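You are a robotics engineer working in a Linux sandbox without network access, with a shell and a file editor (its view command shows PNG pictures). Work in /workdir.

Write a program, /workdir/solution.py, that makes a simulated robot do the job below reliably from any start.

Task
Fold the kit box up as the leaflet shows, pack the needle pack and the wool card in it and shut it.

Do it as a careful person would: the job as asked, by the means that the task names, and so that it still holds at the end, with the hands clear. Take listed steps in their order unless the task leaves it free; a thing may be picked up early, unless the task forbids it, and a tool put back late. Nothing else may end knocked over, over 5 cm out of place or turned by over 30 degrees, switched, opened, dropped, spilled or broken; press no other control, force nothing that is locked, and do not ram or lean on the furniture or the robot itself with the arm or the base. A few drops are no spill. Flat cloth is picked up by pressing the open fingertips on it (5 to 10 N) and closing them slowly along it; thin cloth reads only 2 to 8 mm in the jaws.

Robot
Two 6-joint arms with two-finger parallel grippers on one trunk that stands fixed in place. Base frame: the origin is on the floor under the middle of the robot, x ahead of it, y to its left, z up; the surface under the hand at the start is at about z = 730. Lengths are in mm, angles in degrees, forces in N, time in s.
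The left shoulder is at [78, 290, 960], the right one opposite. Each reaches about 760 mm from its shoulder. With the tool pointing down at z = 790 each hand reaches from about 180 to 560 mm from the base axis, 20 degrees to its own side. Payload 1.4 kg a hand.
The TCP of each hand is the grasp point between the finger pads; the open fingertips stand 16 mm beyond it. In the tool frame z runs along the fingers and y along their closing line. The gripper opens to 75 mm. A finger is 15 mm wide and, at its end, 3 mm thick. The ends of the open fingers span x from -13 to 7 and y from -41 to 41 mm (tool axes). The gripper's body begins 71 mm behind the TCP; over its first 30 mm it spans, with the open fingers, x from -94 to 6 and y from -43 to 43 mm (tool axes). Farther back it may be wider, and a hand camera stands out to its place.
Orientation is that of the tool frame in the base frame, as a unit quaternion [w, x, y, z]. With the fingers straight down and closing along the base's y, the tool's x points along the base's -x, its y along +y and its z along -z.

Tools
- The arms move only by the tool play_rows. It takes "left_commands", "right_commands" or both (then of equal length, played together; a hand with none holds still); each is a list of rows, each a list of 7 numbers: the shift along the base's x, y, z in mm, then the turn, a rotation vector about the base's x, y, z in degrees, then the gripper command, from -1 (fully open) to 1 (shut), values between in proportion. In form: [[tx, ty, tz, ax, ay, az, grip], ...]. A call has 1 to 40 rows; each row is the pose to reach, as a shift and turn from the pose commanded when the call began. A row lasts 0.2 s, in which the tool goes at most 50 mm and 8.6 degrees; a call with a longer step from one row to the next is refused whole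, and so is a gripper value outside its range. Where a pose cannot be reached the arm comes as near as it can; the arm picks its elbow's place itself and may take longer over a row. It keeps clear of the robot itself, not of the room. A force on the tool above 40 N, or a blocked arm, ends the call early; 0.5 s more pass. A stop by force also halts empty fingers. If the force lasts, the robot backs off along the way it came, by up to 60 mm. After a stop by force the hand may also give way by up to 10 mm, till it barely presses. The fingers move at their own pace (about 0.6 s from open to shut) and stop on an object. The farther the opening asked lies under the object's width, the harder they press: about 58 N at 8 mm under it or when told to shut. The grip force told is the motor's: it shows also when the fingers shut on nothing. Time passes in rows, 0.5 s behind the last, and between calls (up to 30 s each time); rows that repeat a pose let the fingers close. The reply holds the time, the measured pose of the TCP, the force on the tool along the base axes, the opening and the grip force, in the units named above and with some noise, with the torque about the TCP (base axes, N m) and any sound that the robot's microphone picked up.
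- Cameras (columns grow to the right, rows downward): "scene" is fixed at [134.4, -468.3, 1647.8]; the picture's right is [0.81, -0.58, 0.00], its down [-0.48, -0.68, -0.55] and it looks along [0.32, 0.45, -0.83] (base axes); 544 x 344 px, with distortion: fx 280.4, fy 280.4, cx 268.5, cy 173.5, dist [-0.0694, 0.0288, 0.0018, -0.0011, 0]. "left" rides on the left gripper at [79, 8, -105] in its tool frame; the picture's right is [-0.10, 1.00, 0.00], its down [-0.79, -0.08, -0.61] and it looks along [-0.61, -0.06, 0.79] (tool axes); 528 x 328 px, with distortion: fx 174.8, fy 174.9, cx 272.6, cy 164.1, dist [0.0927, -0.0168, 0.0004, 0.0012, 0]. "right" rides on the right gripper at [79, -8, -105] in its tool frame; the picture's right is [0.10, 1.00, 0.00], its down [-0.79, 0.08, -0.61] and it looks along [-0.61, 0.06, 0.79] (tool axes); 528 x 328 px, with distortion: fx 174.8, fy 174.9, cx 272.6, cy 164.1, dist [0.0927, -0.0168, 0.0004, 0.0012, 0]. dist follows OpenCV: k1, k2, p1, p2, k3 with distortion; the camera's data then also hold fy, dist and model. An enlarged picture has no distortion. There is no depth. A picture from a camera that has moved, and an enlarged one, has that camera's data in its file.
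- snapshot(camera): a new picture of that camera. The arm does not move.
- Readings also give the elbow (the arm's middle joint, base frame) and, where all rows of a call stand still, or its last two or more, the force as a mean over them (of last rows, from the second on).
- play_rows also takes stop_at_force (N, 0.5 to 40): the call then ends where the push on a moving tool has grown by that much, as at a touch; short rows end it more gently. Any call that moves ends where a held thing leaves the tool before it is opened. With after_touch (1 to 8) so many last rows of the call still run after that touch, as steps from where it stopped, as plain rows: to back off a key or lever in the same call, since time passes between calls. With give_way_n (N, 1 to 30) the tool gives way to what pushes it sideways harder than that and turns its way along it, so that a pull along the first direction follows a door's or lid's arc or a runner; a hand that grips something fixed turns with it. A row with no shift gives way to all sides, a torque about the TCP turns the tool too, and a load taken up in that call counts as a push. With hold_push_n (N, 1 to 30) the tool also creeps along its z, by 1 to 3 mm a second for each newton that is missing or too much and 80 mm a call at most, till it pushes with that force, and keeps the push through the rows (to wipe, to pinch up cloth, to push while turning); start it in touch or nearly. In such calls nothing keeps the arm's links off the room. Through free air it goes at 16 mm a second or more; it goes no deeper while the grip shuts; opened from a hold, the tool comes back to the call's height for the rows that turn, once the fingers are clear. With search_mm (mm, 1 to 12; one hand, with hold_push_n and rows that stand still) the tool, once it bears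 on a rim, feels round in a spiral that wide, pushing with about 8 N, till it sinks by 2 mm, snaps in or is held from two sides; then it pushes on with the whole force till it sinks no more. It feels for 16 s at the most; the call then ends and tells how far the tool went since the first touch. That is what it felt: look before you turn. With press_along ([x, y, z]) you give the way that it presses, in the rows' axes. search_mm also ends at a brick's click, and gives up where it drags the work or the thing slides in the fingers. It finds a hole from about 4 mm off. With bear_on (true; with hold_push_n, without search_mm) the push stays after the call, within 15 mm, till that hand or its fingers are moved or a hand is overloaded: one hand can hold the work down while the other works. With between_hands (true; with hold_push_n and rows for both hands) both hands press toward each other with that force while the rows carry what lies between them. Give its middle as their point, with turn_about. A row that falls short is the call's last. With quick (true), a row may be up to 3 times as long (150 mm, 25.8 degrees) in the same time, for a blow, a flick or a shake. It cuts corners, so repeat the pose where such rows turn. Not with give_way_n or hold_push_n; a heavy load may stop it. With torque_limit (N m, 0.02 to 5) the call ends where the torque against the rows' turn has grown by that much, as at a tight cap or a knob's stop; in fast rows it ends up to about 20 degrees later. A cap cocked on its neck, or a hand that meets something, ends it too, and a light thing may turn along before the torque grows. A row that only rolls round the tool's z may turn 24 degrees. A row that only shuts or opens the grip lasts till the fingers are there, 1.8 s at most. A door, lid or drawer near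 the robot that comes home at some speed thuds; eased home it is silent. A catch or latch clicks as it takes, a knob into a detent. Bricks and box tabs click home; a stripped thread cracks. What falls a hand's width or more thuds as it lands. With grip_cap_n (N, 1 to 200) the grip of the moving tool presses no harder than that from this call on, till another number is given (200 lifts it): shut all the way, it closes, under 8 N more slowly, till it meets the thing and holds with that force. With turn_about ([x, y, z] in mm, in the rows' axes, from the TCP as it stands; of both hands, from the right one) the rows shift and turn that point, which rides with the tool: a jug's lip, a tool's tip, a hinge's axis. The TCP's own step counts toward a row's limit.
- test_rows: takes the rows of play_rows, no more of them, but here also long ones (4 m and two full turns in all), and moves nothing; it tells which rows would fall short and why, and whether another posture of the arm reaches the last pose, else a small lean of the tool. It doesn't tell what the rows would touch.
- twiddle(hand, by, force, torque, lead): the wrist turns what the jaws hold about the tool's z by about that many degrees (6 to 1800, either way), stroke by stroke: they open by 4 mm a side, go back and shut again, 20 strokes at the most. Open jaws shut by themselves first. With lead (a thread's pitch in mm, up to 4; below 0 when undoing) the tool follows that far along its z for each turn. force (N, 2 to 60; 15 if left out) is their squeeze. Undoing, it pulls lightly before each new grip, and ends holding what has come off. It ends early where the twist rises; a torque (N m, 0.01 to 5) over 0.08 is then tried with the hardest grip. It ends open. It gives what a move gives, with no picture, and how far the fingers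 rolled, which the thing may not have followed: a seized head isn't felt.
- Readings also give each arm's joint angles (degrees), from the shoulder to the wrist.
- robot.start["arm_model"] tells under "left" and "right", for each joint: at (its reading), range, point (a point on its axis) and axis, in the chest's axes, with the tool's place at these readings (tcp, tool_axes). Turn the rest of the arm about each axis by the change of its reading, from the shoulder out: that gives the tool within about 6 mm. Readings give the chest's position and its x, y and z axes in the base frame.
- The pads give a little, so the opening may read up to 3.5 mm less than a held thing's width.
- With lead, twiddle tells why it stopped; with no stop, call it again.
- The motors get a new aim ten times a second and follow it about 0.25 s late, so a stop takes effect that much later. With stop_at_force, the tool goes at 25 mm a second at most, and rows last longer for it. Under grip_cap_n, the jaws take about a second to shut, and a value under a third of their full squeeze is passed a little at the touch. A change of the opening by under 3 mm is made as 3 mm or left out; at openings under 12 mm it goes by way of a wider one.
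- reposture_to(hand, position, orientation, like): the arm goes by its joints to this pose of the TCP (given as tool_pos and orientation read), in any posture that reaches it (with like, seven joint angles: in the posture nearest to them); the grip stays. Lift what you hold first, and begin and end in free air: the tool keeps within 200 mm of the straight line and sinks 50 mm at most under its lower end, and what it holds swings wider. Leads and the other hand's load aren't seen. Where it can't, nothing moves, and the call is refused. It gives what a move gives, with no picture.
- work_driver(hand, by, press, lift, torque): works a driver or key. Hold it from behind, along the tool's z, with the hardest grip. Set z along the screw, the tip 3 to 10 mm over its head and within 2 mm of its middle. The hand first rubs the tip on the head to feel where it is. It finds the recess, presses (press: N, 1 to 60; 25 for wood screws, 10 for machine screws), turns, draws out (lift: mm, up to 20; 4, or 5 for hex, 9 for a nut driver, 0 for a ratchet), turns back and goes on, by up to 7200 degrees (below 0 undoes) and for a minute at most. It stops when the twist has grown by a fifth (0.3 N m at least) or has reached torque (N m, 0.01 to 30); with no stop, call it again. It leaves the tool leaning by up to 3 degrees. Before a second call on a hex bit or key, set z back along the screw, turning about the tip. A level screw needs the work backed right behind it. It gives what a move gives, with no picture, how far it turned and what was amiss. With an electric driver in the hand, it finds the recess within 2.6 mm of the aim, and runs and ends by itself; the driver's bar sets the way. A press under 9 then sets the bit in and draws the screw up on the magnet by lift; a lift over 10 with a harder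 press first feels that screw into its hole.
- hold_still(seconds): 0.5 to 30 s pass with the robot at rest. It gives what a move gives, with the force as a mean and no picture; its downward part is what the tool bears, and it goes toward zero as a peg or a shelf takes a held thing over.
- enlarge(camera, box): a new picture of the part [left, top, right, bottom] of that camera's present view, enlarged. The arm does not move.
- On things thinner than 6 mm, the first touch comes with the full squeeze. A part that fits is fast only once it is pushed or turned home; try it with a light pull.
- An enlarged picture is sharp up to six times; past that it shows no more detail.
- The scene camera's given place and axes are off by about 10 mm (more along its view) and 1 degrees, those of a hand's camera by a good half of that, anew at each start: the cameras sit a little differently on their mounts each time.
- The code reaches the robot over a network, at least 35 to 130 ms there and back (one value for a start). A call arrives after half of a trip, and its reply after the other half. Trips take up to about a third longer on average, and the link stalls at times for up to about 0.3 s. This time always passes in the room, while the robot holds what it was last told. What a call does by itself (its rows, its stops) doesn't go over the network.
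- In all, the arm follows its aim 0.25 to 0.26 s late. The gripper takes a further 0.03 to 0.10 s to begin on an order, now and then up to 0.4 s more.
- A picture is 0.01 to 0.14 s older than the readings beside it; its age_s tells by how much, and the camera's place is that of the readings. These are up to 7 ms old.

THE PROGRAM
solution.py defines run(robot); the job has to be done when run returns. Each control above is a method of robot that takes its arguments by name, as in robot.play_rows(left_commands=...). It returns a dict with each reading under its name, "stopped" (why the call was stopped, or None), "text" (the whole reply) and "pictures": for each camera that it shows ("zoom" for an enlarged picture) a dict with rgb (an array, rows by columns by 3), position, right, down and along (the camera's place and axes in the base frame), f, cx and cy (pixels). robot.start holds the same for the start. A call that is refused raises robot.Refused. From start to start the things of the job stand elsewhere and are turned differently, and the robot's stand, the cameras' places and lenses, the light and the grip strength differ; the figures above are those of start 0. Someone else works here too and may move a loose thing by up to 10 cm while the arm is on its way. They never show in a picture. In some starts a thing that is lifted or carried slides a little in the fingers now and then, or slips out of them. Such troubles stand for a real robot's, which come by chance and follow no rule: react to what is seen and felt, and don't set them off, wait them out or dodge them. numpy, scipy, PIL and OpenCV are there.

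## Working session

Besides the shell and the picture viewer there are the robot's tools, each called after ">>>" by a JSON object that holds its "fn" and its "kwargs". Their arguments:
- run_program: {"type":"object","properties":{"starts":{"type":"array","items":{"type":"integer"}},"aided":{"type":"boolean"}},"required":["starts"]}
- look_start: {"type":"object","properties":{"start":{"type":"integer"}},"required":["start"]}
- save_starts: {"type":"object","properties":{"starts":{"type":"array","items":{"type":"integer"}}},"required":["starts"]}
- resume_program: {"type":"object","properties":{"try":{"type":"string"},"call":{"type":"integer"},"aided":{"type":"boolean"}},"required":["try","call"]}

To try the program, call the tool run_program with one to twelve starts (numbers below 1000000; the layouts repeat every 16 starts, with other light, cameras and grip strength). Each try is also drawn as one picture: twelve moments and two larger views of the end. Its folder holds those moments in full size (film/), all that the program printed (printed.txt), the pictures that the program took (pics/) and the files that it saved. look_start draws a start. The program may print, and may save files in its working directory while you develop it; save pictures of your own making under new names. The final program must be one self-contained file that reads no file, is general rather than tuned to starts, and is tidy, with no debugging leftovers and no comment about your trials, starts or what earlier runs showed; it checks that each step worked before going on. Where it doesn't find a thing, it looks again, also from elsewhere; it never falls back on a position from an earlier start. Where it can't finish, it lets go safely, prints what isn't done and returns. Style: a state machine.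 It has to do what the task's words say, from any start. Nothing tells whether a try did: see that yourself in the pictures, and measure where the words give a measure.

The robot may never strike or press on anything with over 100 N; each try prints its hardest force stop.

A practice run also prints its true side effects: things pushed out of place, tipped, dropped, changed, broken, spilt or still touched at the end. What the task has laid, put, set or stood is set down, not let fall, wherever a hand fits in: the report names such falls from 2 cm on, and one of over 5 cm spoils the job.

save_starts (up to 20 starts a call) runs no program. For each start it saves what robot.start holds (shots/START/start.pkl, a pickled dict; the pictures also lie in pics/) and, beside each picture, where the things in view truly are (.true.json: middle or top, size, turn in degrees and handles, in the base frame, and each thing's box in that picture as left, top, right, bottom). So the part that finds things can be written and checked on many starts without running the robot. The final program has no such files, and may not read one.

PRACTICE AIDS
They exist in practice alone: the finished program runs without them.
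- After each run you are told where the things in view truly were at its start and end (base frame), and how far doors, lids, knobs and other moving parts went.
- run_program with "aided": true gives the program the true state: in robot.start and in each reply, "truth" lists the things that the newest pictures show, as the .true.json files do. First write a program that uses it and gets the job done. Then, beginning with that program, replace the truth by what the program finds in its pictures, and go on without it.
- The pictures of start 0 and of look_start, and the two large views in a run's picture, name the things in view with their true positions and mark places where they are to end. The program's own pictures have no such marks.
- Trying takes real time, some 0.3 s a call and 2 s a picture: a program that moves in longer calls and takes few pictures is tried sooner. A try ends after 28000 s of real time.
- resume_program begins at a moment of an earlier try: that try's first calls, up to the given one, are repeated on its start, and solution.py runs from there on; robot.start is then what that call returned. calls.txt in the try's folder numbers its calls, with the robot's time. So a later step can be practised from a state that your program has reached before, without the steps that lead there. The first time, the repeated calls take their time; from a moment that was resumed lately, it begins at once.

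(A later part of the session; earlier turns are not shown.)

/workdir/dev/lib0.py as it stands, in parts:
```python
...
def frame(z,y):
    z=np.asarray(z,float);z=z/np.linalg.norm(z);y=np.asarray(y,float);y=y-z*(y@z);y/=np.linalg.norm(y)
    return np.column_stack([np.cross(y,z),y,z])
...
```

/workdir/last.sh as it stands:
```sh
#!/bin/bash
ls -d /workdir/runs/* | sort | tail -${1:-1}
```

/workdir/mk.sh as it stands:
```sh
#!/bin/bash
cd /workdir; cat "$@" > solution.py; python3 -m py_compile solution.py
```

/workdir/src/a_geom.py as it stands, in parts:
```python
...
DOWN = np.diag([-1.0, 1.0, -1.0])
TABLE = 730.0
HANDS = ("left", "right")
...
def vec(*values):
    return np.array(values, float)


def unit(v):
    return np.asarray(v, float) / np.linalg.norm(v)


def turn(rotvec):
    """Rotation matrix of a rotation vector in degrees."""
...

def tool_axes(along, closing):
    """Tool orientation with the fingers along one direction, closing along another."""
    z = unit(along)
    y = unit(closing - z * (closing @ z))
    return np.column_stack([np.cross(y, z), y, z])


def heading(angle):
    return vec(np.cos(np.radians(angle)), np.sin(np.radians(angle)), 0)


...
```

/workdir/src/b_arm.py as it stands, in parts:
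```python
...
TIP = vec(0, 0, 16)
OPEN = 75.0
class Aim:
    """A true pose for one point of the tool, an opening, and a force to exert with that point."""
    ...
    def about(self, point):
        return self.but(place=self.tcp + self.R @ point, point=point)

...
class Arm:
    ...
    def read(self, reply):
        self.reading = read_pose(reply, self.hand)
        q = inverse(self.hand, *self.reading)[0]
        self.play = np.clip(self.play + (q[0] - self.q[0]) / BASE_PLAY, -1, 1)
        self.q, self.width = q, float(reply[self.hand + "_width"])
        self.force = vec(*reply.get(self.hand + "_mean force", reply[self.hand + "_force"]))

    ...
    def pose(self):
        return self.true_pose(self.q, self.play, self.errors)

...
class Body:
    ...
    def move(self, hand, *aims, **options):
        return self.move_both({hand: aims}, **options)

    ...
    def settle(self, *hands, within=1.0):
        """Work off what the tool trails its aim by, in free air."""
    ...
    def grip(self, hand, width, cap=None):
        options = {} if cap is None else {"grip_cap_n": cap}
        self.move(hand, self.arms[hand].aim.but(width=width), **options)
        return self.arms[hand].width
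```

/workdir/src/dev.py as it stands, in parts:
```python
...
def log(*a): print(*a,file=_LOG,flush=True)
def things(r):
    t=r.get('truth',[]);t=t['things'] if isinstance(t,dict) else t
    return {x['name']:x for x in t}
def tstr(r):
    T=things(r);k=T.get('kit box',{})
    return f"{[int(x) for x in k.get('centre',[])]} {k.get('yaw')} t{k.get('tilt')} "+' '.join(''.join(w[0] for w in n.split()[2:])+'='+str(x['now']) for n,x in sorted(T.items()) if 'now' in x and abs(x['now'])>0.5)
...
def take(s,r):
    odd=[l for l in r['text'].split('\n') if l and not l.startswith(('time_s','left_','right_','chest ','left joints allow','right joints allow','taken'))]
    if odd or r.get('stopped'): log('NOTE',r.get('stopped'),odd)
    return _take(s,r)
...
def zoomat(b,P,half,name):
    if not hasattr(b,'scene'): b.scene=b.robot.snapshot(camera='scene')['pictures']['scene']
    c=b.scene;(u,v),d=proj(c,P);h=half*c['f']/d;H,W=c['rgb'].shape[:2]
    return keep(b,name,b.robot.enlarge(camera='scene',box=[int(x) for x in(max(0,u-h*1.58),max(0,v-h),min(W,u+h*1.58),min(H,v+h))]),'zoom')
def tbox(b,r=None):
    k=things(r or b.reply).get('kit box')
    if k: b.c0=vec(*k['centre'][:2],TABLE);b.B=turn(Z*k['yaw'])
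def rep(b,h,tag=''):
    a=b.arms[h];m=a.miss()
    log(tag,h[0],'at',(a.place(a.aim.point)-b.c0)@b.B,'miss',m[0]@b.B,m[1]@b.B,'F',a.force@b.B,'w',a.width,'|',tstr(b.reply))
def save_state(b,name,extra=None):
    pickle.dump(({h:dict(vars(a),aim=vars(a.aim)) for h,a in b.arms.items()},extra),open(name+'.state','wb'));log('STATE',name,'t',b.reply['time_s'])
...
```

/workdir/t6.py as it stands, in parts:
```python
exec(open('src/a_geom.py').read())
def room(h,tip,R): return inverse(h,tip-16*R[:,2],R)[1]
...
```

```bash
cd /workdir && python3 - <<'EOF'
s=open('src/a_geom.py').read()
i=s.index("def tool_axes");j=s.index("def heading")
s=s[:i]+'''def tool_axes(along, camera_side):
    """Tool orientation with the fingers along one direction and the camera's side toward another."""
    z = unit(along)
    x = unit(camera_side - z * (camera_side @ z))
    return np.column_stack([x, np.cross(z, x), z])


def cosd(angle):
    return np.cos(np.radians(angle))


def sind(angle):
    return np.sin(np.radians(angle))


'''+s[j:]
open('src/a_geom.py','w').write(s)
EOF
cat > src/c_box.py <<'EOF'


# ---------------------------------------------------------------- the box

CARD = 3.0


def mirrored(outline):
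    return [(-u, v) for u, v in outline[::-1]]


_SIDE = [(86.5, -73.4), (137.5, -73.4), (137.5, 73.4), (86.5, 73.4)]
_FRONT_EAR = [(89.8, -132.3), (126, -132.3), (135.7, -113), (135.7, -73.4), (89.8, -73.4)]
_BACK_EAR = [(90, 73.4), (136, 73.4), (136, 111.3), (125.7, 131), (90, 131)]
_WING = [(82, 133.5), (83.3, 133.5), (91.3, 135.4), (99.5, 141), (107.6, 150.4), (116.6, 163.8), (125.3, 180.3),
         (125.6, 246.6), (82, 263.4)]
_INNER = [(30, -182), (32, -184.9), (63.5, -184.9), (65, -182), (80.5, -182), (83.8, -134.5)]

# name: parent, a point on the crease, the way out from the crease, outline; all on the flat blank,
# with u across it and v toward the lid
PANELS = {
    "floor": (None, (0, 0), (0, 1), [(-86.5, -76.5), (86.5, -76.5), (86.5, 76.5), (-86.5, 76.5)]),
    "left side": ("floor", (-86.5, 0), (-1, 0), mirrored(_SIDE)),
    "right side": ("floor", (86.5, 0), (1, 0), _SIDE),
    "left front ear": ("left side", (-113, -73.4), (0, -1), mirrored(_FRONT_EAR)),
    "right front ear": ("right side", (113, -73.4), (0, -1), _FRONT_EAR),
    "left back ear": ("left side", (-113, 73.4), (0, 1), mirrored(_BACK_EAR)),
    "right back ear": ("right side", (113, 73.4), (0, 1), _BACK_EAR),
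    "front wall": ("floor", (0, -76.5), (0, -1), [(-88.2, -127.5), (88.2, -127.5), (88.2, -76.5), (-88.2, -76.5)]),
    "wall top": ("front wall", (0, -127.5), (0, -1),
                 [(-84.2, -134.5), (84.2, -134.5), (84.2, -127.5), (-84.2, -127.5)]),
    "inner wall": ("wall top", (0, -134.5), (0, -1), _INNER + mirrored(_INNER)),
    "back wall": ("floor", (0, 76.5), (0, 1), [(-86.5, 76.5), (86.5, 76.5), (86.5, 127.5), (-86.5, 127.5)]),
    "lid": ("back wall", (0, 127.5), (0, 1), [(-83.3, 127.5), (83.3, 127.5), (83.3, 270.5), (-83.3, 270.5)]),
    "left lid wing": ("lid", (-82, 213), (-1, 0), mirrored(_WING)),
    "right lid wing": ("lid", (82, 213), (1, 0), _WING),
    "lid flap": ("lid", (0, 270.5), (0, 1), [(-77.4, 270.5), (77.4, 270.5), (66, 312.5), (-66, 312.5)]),
}
CREASES = list(PANELS)[1:]


class Crease:
    """A crease in space: a point on it, the way its flap would lie unfolded, and its parent's inner normal."""

    def __init__(self, point, out, up, length):
        self.point, self.out, self.up, self.length = point, out, up, length

    def radial(self, angle):
        return self.out * cosd(angle) + self.up * sind(angle)

    def normal(self, angle):
        return self.up * cosd(angle) - self.out * sind(angle)

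    def at(self, angle, radius):
        return self.point + radius * self.radial(angle)

    def angle_of(self, place):
        return np.degrees(np.arctan2((place - self.point) @ self.up, (place - self.point) @ self.out)) % 360


class Box:
    """Where the blank lies and how far each crease is folded."""

    def __init__(self, x, y, yaw, angles=None):
        self.x, self.y, self.yaw = x, y, yaw
        self.angles = dict(angles or {name: 0.0 for name in CREASES})

    def but(self, angles):
        return Box(self.x, self.y, self.yaw, {**self.angles, **angles})

    @property
    def back(self):
        return heading(self.yaw + 90)

    @property
    def away(self):
        return heading(self.yaw) * np.sign(cosd(self.yaw))

    def place(self, away, back, up=0.0):
        return vec(self.x, self.y, TABLE + up) + away * self.away + back * self.back

    def frames(self):
        """For each panel the turn and shift that take flat blank points (u, v, 0) into the base frame."""
        frames = {}
        for name, (parent, point, (du, dv), _) in PANELS.items():
            if parent is None:
                frames[name] = turn(Z * self.yaw), vec(self.x, self.y, TABLE + CARD / 2)
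                continue
            R, t = frames[parent]
            fold, pivot = turn(vec(dv, -du, 0) * self.angles[name]), vec(*point, 0)
            frames[name] = R @ fold, t + R @ (pivot - fold @ pivot)
        return frames

    def crease(self, name, shift=(0, 0, 0)):
        parent, point, out, outline = PANELS[name]
        R, t = self.frames()[parent]
        length = max((vec(*corner) - point) @ out for corner in outline)
        return Crease(t + R @ vec(*point, 0) + shift, R @ vec(*out, 0), R[:, 2], length)
EOF
cat > src/e_ops.py <<'EOF'


# ---------------------------------------------------------------- handling the card

def fingertip(R, toward, width):
    """The tool point at the end of the pad of the finger that lies toward a direction."""
    return vec(0, np.sign(R[:, 1] @ toward) * width / 2, 16)


def leaning(camera_side, lean, toward=None):
    """The tool pointing down, with its wrist leant toward a direction (by default the camera's side)."""
    toward = camera_side if toward is None else toward
    return turn(np.cross(Z, toward) * lean) @ tool_axes(-Z, camera_side)


class Hands(Body):
    def travel(self, hand, aim, height=TABLE + 110):
        """Up, across and down to an aim."""
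        here = self.arms[hand].aim.about(aim.point).but(force=(0, 0, 0))
        self.move(hand, here.but(Z * max(0, height - here.place[2])), aim.but(Z * max(0, height - aim.place[2])), aim,
                  stride=40, swing=7)

    def press(self, hand, place, R, force, width=0):
        """Come down on the card and bear on it."""
        aim = Aim(place, R, width)
        self.travel(hand, aim.but(7 * Z))
        self.settle(hand, within=2)
        self.move(hand, aim.but(-4 * Z), aim.but(force=-force * Z), stride=6)

    def lift(self, hand, by=40):
        arm = self.arms[hand]
        self.move(hand, arm.aim.but(force=(0, 0, 0)), arm.aim.but(by * Z, force=(0, 0, 0)))

    def prise(self, hand, crease, camera_side, roll, wait=0):
        """Pinch a flat flap between its edge and the card behind its crease, and roll it up. True if it came along."""
        arm = self.arms[hand]
        inward = -crease.out
        R = leaning(camera_side, -2.5, inward)
        inner = Aim(crease.point + 14 * inward + CARD / 2 * Z, R, OPEN, fingertip(R, inward, OPEN))
        self.travel(hand, inner.but(6 * Z), TABLE + 45)
        self.settle(hand, within=1.5)
        self.move(hand, inner.but(-6 * Z), stride=6)
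        width = crease.length + 9
        self.move(hand, arm.aim.about(TIP).but(width=width, force=-2 * Z), grip_cap_n=20)
        pivot = arm.aim.about(fingertip(R, inward, width)).but(force=-15 * Z, width=0)
        self.move(hand, arm.aim.about(fingertip(R, inward, 20)).but(force=-15 * Z))
        before = self.grip(hand, 0, cap=8)
        self.move(hand, pivot.but(R=leaning(camera_side, roll, inward)))
        rep(self, hand, f'rolled from {before}')
        held = arm.width > before - 10
        if held and wait:
            self.take(self.robot.hold_still(seconds=wait))
        self.move(hand, arm.aim.but(12 * Z, width=OPEN, force=(0, 0, 0)))
        self.move(hand, inner.but(42 * Z))
        return held

    def sweep(self, hand, crease, R, start, top, torque, wait):
        """With the shut fingers, carry a flap whose parent is held from one angle round to another."""
        arm = self.arms[hand]
        depth = min(15, crease.length * sind(start) - 1)
        radius = crease.length - depth

        def aim(angle, push=0.0):
            if angle < 90:
                place = crease.at(angle, crease.length) - depth * crease.up + 4.5 * crease.out
                force = -crease.out * torque(angle) / crease.length / max(sind(angle), 0.25)
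            else:
                place = crease.at(angle, radius) - 3.5 * crease.normal(angle)
                force = crease.normal(angle) * torque(angle) / radius
            return Aim(place, R, 0, force=force * push)

        self.travel(hand, aim(start).but(10 * crease.out))
        self.settle(hand, within=1.5)
        self.move(hand, aim(start), aim(start, 1), stride=6)
        rep(self, hand, 'engaged')
        for a, b in ((start, 50), (50, 90), (90, top)):
            self.move(hand, *[aim(angle, 1) for angle in np.linspace(a, b, int((b - a) / 8) + 2)[1:]])
            rep(self, hand, b)
        for _ in range(3):
            miss = arm.miss()[0]
            self.move(hand, arm.aim.but(force=arm.aim.force + 0.25 * miss))
            rep(self, hand, 'again')
        for seconds in wait:
            self.take(self.robot.hold_still(seconds=seconds))
            rep(self, hand, 'held')
        self.move(hand, *[aim(angle, 0.5) for angle in np.arange(top, 95, -10)], aim(95).but(35 * crease.out))
        rep(self, hand, 'free')
EOF
cat >> src/dev.py <<'EOF'
def true_box(b,old=None):
    T=things(b.reply);k=T['kit box'];box=Box(k['centre'][0],k['centre'][1],k['yaw'],old.angles if old else None)
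    for n in CREASES:
        if 'kit box '+n in T: box.angles[n]=T['kit box '+n]['now']
    tbox(b);return box
def start15(robot):
    b=Hands(robot);tbox(b,robot.start)
    C=pickle.load(open('/workdir/cal2.pkl','rb'))
    for h in HANDS: b.arms[h].errors=C['runs/009_start15/',h];b.arms[h].aim=Aim(*b.arms[h].pose(),75,np.zeros(3))
    return b
EOF
cat > dev/e8.py <<'EOF'
def run(robot):
    b=start15(robot);box=true_box(b)
    b.move('right',Aim([280,-330,950],DOWN))
    def slide(h,goal,v):
        R=tool_axes(-Z,-box.away);b.press(h,box.place(0,v,3),R,9,75);rep(b,h,'pressed')
        a=b.arms[h];d=goal.place(0,v,3)-box.place(0,v,3)
        b.move(h,a.aim.but(d,R=tool_axes(-Z,-goal.away),force=-9*Z+2.5*unit(d)),stride=15,swing=4);rep(b,h,'slid');b.lift(h)
        return true_box(b,box)
    box=slide('left',Box(420,50,0),0)
    box=slide('left',Box(400,-90,-15),100)
    zoomat(b,box.place(0,100),250,'z0');b.take(robot.hold_still(seconds=.5))
    for roll in(20,30):
        box=true_box(b,box);log(b.prise('left',box.crease('left lid wing'),box.back,roll,3),tstr(b.reply))
    box=true_box(b,box);b.travel('left',Aim(box.place(-130,260,110),leaning(box.back,25),0))
    b.press('right',box.place(15,138,3),leaning(-box.back,30),20);rep(b,'right');save_state(b,'s1')
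    for top,wait in((135,()),(135,(3,)),(135,(10,)),(135,(30,)),(135,(30,30,30)),(175,())):
        box=true_box(b,box)
        b.sweep('left',box.crease('left lid wing',20*box.back),leaning(box.back,25),box.angles['left lid wing'],top,lambda t:50+1.1*t,wait)
    zoomat(b,box.place(0,200),200,'z1')
EOF
./mk.sh src/a_geom.py src/b_arm.py src/c_box.py src/e_ops.py src/dev.py dev/e8.py
```

```text
(no output)
```

>>> {"fn": "run_program", "kwargs": {"starts": [15], "aided": true}}

```text
start 15: the program ran to its end; ended at 303 s after 116 calls; force stops 0; side effects: kit box back is still touched; kit box lid is still touched; picture: runs/019_start15/film.png
truly, at the start (base frame, mm): kit box middle [443.0, 50.0, 731.0], turned -23.0 degrees; needle pack middle [490.0, -221.0, 740.0], turned -45.0 degrees; kit box inside top [443.0, 52.0, 733.0], turned -23.0 degrees; wool card middle [515.0, 435.0, 739.0], turned -1.0 degrees; kit box left back ear middle [379.0, 187.0, 731.0], turned to 0.0 degrees (shut 90.0, open 0.0); kit box left lid wing middle [427.0, 276.0, 731.0], turned to 0.0 degrees (shut 90.0, open 0.0); kit box back wall middle [482.0, 144.0, 731.0], turned to -0.0 degrees (shut 90.0, open 0.0); kit box left side middle [339.0, 93.0, 731.0], turned to -0.0 degrees (shut 90.0, open 0.0); kit box lid middle [520.0, 234.0, 731.0], turned to 0.0 degrees (shut 90.0, open 0.0); kit box left front ear middle [300.0, -1.0, 731.0], turned to -0.0 degrees (shut 90.0, open 0.0); kit box inner wall middle [381.0, -97.0, 731.0], turned to -0.0 degrees (shut 90.0, open 0.0); kit box wall top middle [392.0, -71.0, 731.0], turned to -0.0 degrees (shut 90.0, open 0.0); kit box front wall middle [403.0, -44.0, 731.0], turned to -0.0 degrees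 (shut 90.0, open 0.0); kit box lid flap middle [556.0, 319.0, 731.0], turned to 0.0 degrees (shut 90.0, open 0.0); kit box right back ear middle [585.0, 100.0, 731.0], turned to 0.0 degrees (shut 90.0, open 0.0); kit box right lid wing middle [615.0, 197.0, 731.0], turned to 0.0 degrees (shut 90.0, open 0.0)
truly, at the end (base frame, mm): kit box middle [400.0, -43.0, 732.0], turned -27.0 degrees; needle pack middle [481.0, -250.0, 740.0], turned -21.0 degrees; kit box inside top [401.0, -42.0, 733.0], turned -27.0 degrees; wool card middle [515.0, 435.0, 739.0], turned -1.0 degrees; kit box back wall middle [447.0, 48.0, 731.0], turned to -0.0 degrees (shut 90.0, open 0.0); kit box left lid wing middle [402.0, 183.0, 732.0], turned to 0.2 degrees (shut 90.0, open 0.0); kit box lid middle [491.0, 134.0, 731.0], turned to 0.0 degrees (shut 90.0, open 0.0); kit box left back ear middle [347.0, 98.0, 732.0], turned to 0.2 degrees (shut 90.0, open 0.0); kit box right back ear middle [546.0, -4.0, 732.0], turned to 0.2 degrees (shut 90.0, open 0.0); kit box right lid wing middle [583.0, 90.0, 732.0], turned to 0.2 degrees (shut 90.0, open 0.0); kit box lid flap middle [533.0, 216.0, 732.0], turned to 0.1 degrees (shut 90.0, open 0.0); kit box left side middle [300.0, 8.0, 732.0], turned to 0.2 degrees (shut 90.0, open 0.0); kit box right side middle [500.0, -95.0, 732.0], turned to 0.2 degrees (shut 90.0, open 0.0); kit box front wall middle [353.0, -134.0, 732.0], turned to 0.0 degrees (shut 90.0, open 0.0); kit box left front ear middle [254.0, -83.0, 732.0], turned to 0.0 degrees (shut 90.0, open 0.0); kit box right front ear middle [453.0, -186.0, 732.0], turned to 0.3 degrees (shut 90.0, open 0.0)
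truly, parts that move: kit box left back ear turns from 90 (shut) to 0 (open) degrees: 0 at the start, 0 to 0.3 on the way, 0.2 at the end; kit box left lid wing turns from 90 (shut) to 0 (open) degrees: 0 at the start, 0 to 0.5 on the way, 0.2 at the end; kit box back wall turns from 90 (shut) to 0 (open) degrees: -0 at the start, -0.1 to -0 on the way, -0 at the end; kit box left side turns from 90 (shut) to 0 (open) degrees: -0 at the start, -0 to 0.3 on the way, 0.2 at the end; kit box lid turns from 90 (shut) to 0 (open) degrees: 0 at the start, 0 to 0.1 on the way, 0 at the end; kit box left front ear turns from 90 (shut) to 0 (open) degrees: -0 at the start, -0 to -0 on the way, 0 at the end; kit box inner wall turns from 90 (shut) to 0 (open) degrees: -0 at the start, -0 to -0 on the way, 0 at the end; kit box wall top turns from 90 (shut) to 0 (open) degrees: -0 at the start, -0.1 to -0 on the way, -0.1 at the end
```

```bash
cd /workdir && D=$(./last.sh) && cat $D/log.txt | cut -c1-170
```

```text
pressed l at [-1.8 -1.5  0.1] miss [1.8 1.5 2.9] [-0.  -0.1 -0.2] F [ 1.  -0.6  7.1] w 74.9 | [443, 50, 731] -23.0 t0 
slid l at [-20.3  -7.6   0.2] miss [-0.9 -1.4  2.8] [0.  0.2 0.8] F [ 6.2 -0.1  9. ] w 74.9 | [438, 52, 731] -21.0 t0 
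pressed l at [-0.  99.1  0.8] miss [0.  0.9 2.2] [-0.   0.1 -0.2] F [ 4.4 -0.6  8. ] w 74.9 | [438, 52, 731] -21.0 t0 
slid l at [  3.6 -44.8   0.3] miss [ 1.4 -2.   2.7] [ 0.3 -0.7 -0.8] F [-0.7  4.4  8.5] w 74.9 | [402, -47, 731] -22.0 t0 
rolled from 51.2 l at [-68.9 210.5  -5.5] miss [-10.3   2.5   2. ] [0.7 1.3 0.7] F [ 1.8  0.8 16.1] w 29.7 | [399, -46, 732] -21.0 t0 
False [399, -45, 732] -22.0 t0 
rolled from 49.8 l at [-71.8 211.2  -7.5] miss [-7.4  1.8  4. ] [0.8 1.3 0.3] F [ 3.9  0.3 17.6] w 27.1 | [397, -43, 732] -21.0 t0 
False [397, -43, 732] -21.0 t0 
NOTE stopped in row 6 (right hand): the arm was blocked (hand on something outside); the commanded pose is now the measured one ['stops so far: 1', 'stopped in row 6 (rig
 r at [ 15.8 129.   19.2] miss [0. 0. 0.] [0. 0. 0.] F [ 0.1 -1.1  6.3] w 0.0 | [397, -43, 732] -21.0 t0 
STATE s1 t 67.9
NOTE None ['stops so far: 1']
NOTE None ['stops so far: 1']
NOTE None ['stops so far: 1']
engaged l at [-86.2 239.3  13.3] miss [-43.9  -6.3 -10.8] [-1.4  8.5  1. ] F [-1.2 -0.8  0.3] w 0.0 | [397, -43, 732] -21.0 t0 
NOTE None ['stops so far: 1']
50 l at [-82.3 233.7  47.4] miss [-32.2  -0.7 -11.7] [-0.3  6.9  0.8] F [-0.9 -0.8  0. ] w 0.0 | [397, -43, 732] -21.0 t0 
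NOTE None ['stops so far: 1']
90 l at [-52.9 233.5  56.7] miss [-32.6  -0.5 -10.8] [-0.3  6.9  1. ] F [-2.1 -0.5  0.5] w 0.0 | [397, -43, 732] -21.0 t0 
NOTE None ['stops so far: 1']
135 l at [-28.1 230.3  38.1] miss [-24.9   2.7  -2.8] [-0.3  5.4  0.9] F [-1.1  0.  -0.1] w 0.0 | [397, -43, 732] -21.0 t0 
NOTE None ['stops so far: 1']
again l at [-84.7 227.5  27.3] miss [31.7  5.5  8. ] [-0.1 -7.4 -0.3] F [-0.1 -0.6 -0.1] w 0.0 | [397, -43, 732] -21.0 t0 
NOTE None ['stops so far: 1']
again l at [-15.  240.1  34.5] miss [-38.1  -7.1   0.8] [-2.8  7.3  0.8] F [-1.5  0.1 -0.5] w 0.0 | [397, -43, 732] -21.0 t0 
NOTE None ['stops so far: 1']
again l at [-97.1 226.   29.4] miss [44.   7.   5.9] [  0.1 -10.1  -1.2] F [0.9 0.2 0.2] w 0.0 | [397, -43, 732] -21.0 t0 
NOTE None ['stops so far: 1']
free l at [-120.   230.3   46.6] miss [ 3.4  2.7 -0.6] [-0.1 -0.1  0.2] F [-0.4  0.7 -1.1] w 0.0 | [397, -43, 732] -21.0 t0 
NOTE None ['stops so far: 1']
NOTE None ['stops so far: 1']
NOTE None ['stops so far: 1']
NOTE None ['stops so far: 1']
NOTE None ['stops so far: 1']
engaged l at [-83.7 239.   11.4] miss [-46.4  -6.   -9. ] [-1.6  8.8  0.9] F [-0.2  0.8 -0.1] w 0.0 | [397, -42, 732] -22.0 t0 
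NOTE None ['stops so far: 1']
50 l at [-79.3 235.4  42.7] miss [-35.3  -2.4  -7.1] [-1.   7.3  0.8] F [ 0.1  0.7 -1.9] w 0.0 | [397, -42, 732] -22.0 t0 
NOTE None ['stops so far: 1']
90 l at [-48.8 234.9  53.2] miss [-36.7  -1.9  -7.4] [-1.   7.2  1.1] F [-0.1  1.4 -0.7] w 0.0 | [397, -42, 732] -22.0 t0 
NOTE None ['stops so far: 1']
135 l at [-27.6 232.1  34.4] miss [-25.5   0.9   0.9] [-0.7  5.5  0.8] F [-0.5 -0.4  0.5] w 0.0 | [397, -42, 732] -22.0 t0 
NOTE None ['stops so far: 1']
again l at [-81.6 226.8  25.7] miss [28.6  6.2  9.6] [ 0.3 -6.6 -0.3] F [ 0.9  1.2 -0.6] w 0.0 | [397, -42, 732] -22.0 t0 
NOTE None ['stops so far: 1']
again l at [-20.1 238.1  32.3] miss [-33.   -5.1   3. ] [-2.3  6.4  0.5] F [-1.2 -0.6 -0.1] w 0.0 | [397, -42, 732] -22.0 t0 
NOTE None ['stops so far: 1']
again l at [-86.2 227.1  28.9] miss [33.1  5.9  6.5] [ 0.1 -7.7 -0.8] F [ 0.4  0.1 -0.3] w 0.0 | [397, -42, 732] -22.0 t0 
NOTE None ['stops so far: 1']
held l at [-86.8 227.   28.8] miss [33.8  6.   6.5] [ 0.2 -7.9 -0.9] F [0.1 0.  0.1] w 0.0 | [397, -42, 732] -22.0 t0 
NOTE None ['stops so far: 1']
free l at [-116.   231.4   44.9] miss [-0.6  1.6  1. ] [-0.1  0.3  0.3] F [ 2.   0.6 -0.6] w 0.0 | [397, -42, 732] -22.0 t0 
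NOTE None ['stops so far: 1']
NOTE None ['stops so far: 1']
NOTE None ['stops so far: 1']
NOTE None ['stops so far: 1']
engaged l at [-88.5 238.4  10.6] miss [-41.6  -5.4  -8.1] [-1.2  8.2  0.5] F [-0.5 -0.1 -0.1] w 0.0 | [397, -42, 732] -22.0 t0 
NOTE None ['stops so far: 1']
50 l at [-82.6 235.7  45.8] miss [-31.9  -2.7 -10.1] [-0.4  7.1  0.2] F [-0.   0.3 -1.2] w 0.0 | [397, -42, 732] -22.0 t0 
NOTE None ['stops so far: 1']
90 l at [-53.  236.6  58. ] miss [-32.5  -3.6 -12. ] [-0.3  7.3  0.4] F [-1.9 -0.2 -0.2] w 0.0 | [397, -42, 732] -22.0 t0 
NOTE None ['stops so far: 1']
135 l at [-28.1 235.   37.6] miss [-25.   -2.   -2.2] [-0.2  5.6  0.5] F [-2.5 -0.5  0.1] w 0.0 | [397, -42, 732] -22.0 t0 
NOTE None ['stops so far: 1']
again l at [-86.6 225.9  26.3] miss [33.5  7.1  9.1] [ 1.3 -7.  -1.1] F [0.5 0.6 0.3] w 0.0 | [397, -42, 732] -22.0 t0 
NOTE None ['stops so far: 1']
again l at [-10.5 241.5  38.3] miss [-42.5  -8.5  -2.9] [-1.9  8.4  0.6] F [-0.6 -1.4 -0.2] w 0.0 | [397, -42, 732] -22.0 t0 
NOTE None ['stops so far: 1']
again l at [-104.   223.4   30.1] miss [50.9  9.6  5.3] [  1.9 -11.1  -1.4] F [1.  0.2 0.5] w 0.0 | [397, -42, 732] -22.0 t0 
NOTE None ['stops so far: 1']
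held l at [-105.1  223.4   29.5] miss [52.   9.6  5.9] [  1.8 -11.3  -1.4] F [0.1 0.  0.4] w 0.0 | [397, -42, 731] -22.0 t0 
NOTE None ['stops so far: 1']
free l at [-116.2  235.5   49.2] miss [-0.4 -2.5 -3.1] [ 0.   0.2 -0.2] F [ 2.   0.5 -1.1] w 0.0 | [397, -42, 731] -22.0 t0 
NOTE None ['stops so far: 1']
NOTE None ['stops so far: 1']
NOTE None ['stops so far: 1']
NOTE None ['stops so far: 1']
NOTE None ['stops so far: 1']
engaged l at [-86.3 237.7   9.8] miss [-43.8  -4.7  -7.3] [-1.4  8.   1.1] F [-0.9 -0.7  0.6] w 0.0 | [396, -42, 732] -24.0 t0 
NOTE None ['stops so far: 1']
50 l at [-82.9 233.7  42.4] miss [-31.6  -0.7  -6.6] [-0.7  6.7  1.2] F [-0.8 -0.7 -0.6] w 0.0 | [396, -42, 732] -24.0 t0 
NOTE None ['stops so far: 1']
90 l at [-51.3 233.8  53.5] miss [-34.2  -0.8  -7.6] [-0.6  7.   1.3] F [-1.  -0.3 -0.4] w 0.0 | [396, -42, 732] -24.0 t0 
NOTE None ['stops so far: 1']
135 l at [-29.7 230.4  35.7] miss [-23.3   2.6  -0.3] [-0.3  5.1  1. ] F [-0.1 -0.1 -0.4] w 0.0 | [396, -42, 732] -24.0 t0 
NOTE None ['stops so far: 1']
again l at [-76.4 226.8  27. ] miss [23.3  6.2  8.4] [ 0.2 -5.9 -0.3] F [ 0.5 -0.7  0.2] w 0.0 | [396, -42, 732] -24.0 t0 
NOTE None ['stops so far: 1']
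again l at [-29.3 236.9  28.9] miss [-23.7  -3.9   6.5] [-2.   4.1  0.4] F [ 0.3 -0.3 -0.5] w 0.0 | [396, -42, 732] -24.0 t0 
NOTE None ['stops so far: 1']
again l at [-75.8 228.8  27. ] miss [22.8  4.2  8.4] [-0.4 -5.6 -0.5] F [1.5 0.3 0.3] w 0.0 | [396, -42, 732] -24.0 t0 
NOTE None ['stops so far: 1']
held l at [-77.1 228.6  27.7] miss [24.1  4.4  7.7] [-0.4 -5.7 -0.4] F [ 1.   0.1 -0.4] w 0.0 | [396, -42, 731] -24.0 t0 
NOTE None ['stops so far: 1']
free l at [-115.1  230.    46.1] miss [-1.5  3.  -0. ] [ 0.1 -0.   0.5] F [ 0.5  0.5 -0.3] w 0.0 | [396, -42, 731] -24.0 t0 
NOTE None ['stops so far: 1']
NOTE None ['stops so far: 1']
NOTE None ['stops so far: 1']
NOTE None ['stops so far: 1']
engaged l at [-84.6 243.6  13.1] miss [-45.5 -10.6 -10.6] [-1.9  8.9  0.6] F [-1.  -1.1  1.1] w 0.0 | [396, -42, 731] -24.0 t0 
NOTE None ['stops so far: 1']
50 l at [-79.7 239.5  45.9] miss [-34.9  -6.5 -10.1] [-0.8  7.3  0.5] F [-1.1 -0.3  0. ] w 0.0 | [396, -42, 731] -24.0 t0 
NOTE None ['stops so far: 1']
90 l at [-50.8 241.1  55.4] miss [-34.7  -8.1  -9.5] [-0.8  7.4  0.6] F [1.2 0.5 0.2] w 0.0 | [396, -42, 731] -24.0 t0 
NOTE None ['stops so far: 1']
135 l at [-26.8 239.1  36.8] miss [-26.3  -6.1  -1.4] [-0.4  5.9  0.7] F [-1.7 -0.1  0.5] w 0.0 | [396, -42, 731] -24.0 t0 
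NOTE None ['stops so far: 1']
again l at [-82.5 218.9  27.2] miss [29.5 14.1  8.3] [ 2.4 -7.5 -0.8] F [-0.4 -0.5  0.1] w 0.0 | [396, -42, 731] -24.0 t0 
NOTE None ['stops so far: 1']
again l at [-20.1 243.2  32. ] miss [-33.  -10.2   3.4] [-2.1  6.3  0.2] F [-1.2 -0.5 -0.6] w 0.0 | [396, -42, 731] -24.0 t0 
NOTE None ['stops so far: 1']
again l at [-91.5 227.   29. ] miss [38.5  6.   6.4] [ 1.3 -9.  -1.4] F [ 0.9 -0.  -0.4] w 0.0 | [396, -42, 731] -24.0 t0 
NOTE None ['stops so far: 1']
held l at [-93.1 226.2  28.6] miss [40.   6.8  6.8] [ 1.4 -9.1 -1.3] F [ 0.6  0.2 -0.2] w 0.0 | [396, -42, 731] -24.0 t0 
NOTE None ['stops so far: 1']
held l at [-93.6 226.3  28.6] miss [40.5  6.7  6.8] [ 1.4 -9.2 -1.3] F [ 0.2  0.1 -0.1] w 0.0 | [396, -42, 731] -24.0 t0 
NOTE None ['stops so far: 1']
held l at [-93.7 225.7  29. ] miss [40.6  7.3  6.4] [ 1.5 -9.2 -1.4] F [ 0.2 -0.  -0.1] w 0.0 | [396, -42, 731] -24.0 t0 
NOTE None ['stops so far: 1']
free l at [-114.8  237.4   49.1] miss [-1.8 -4.4 -3. ] [-0.1  0.3  0. ] F [ 2.4  1.2 -0.3] w 0.0 | [396, -42, 731] -24.0 t0 
NOTE None ['stops so far: 1']
NOTE None ['stops so far: 1']
NOTE None ['stops so far: 1']
NOTE None ['stops so far: 1']
NOTE None ['stops so far: 1']
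NOTE None ['stops so far: 1']
engaged l at [-89.3 241.4   8.2] miss [-40.8  -8.4  -5.7] [-1.6  8.1  1. ] F [-0.  -0.4  0.3] w 0.0 | [400, -42, 732] -27.0 t0 
NOTE None ['stops so far: 1']
50 l at [-85.4 236.1  39.7] miss [-29.1  -3.1  -3.9] [-0.7  6.3  0.7] F [-0.7 -0.1 -0.5] w 0.0 | [400, -42, 731] -27.0 t0 
NOTE None ['stops so far: 1']
90 l at [-54.6 236.4  51.6] miss [-30.9  -3.4  -5.7] [-0.8  6.5  1. ] F [-1.6 -0.9  0.2] w 0.0 | [400, -42, 731] -27.0 t0 
NOTE None ['stops so far: 1']
175 l at [-35.9 233.8   3.7] miss [-2.2 -0.8  5.2] [-0.   0.4 -0.3] F [-0.5  0.6  5.5] w 0.0 | [400, -43, 732] -27.0 t0 
NOTE None ['stops so far: 1']
again l at [-36.4 233.3   4.1] miss [-1.6 -0.3  4.8] [ 0.1  0.2 -0.2] F [-0.7  0.5  4. ] w 0.0 | [400, -43, 732] -27.0 t0 
NOTE None ['stops so far: 1']
again l at [-36.4 233.3   4.3] miss [-1.6 -0.3  4.6] [ 0.1  0.2 -0.2] F [-0.4  1.   2.6] w 0.0 | [400, -43, 732] -27.0 t0 
NOTE None ['stops so far: 1']
again l at [-36.6 232.9   4.5] miss [-1.4  0.1  4.3] [ 0.2  0.1 -0.4] F [0.5 1.3 1.8] w 0.0 | [400, -43, 732] -27.0 t0 
NOTE None ['stops so far: 1']
free l at [-117.4  232.7   43.4] miss [0.8 0.3 2.7] [ 0.1 -0.3  0.4] F [ 1.6  0.8 -1. ] w 0.0 | [400, -43, 732] -27.0 t0 
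```

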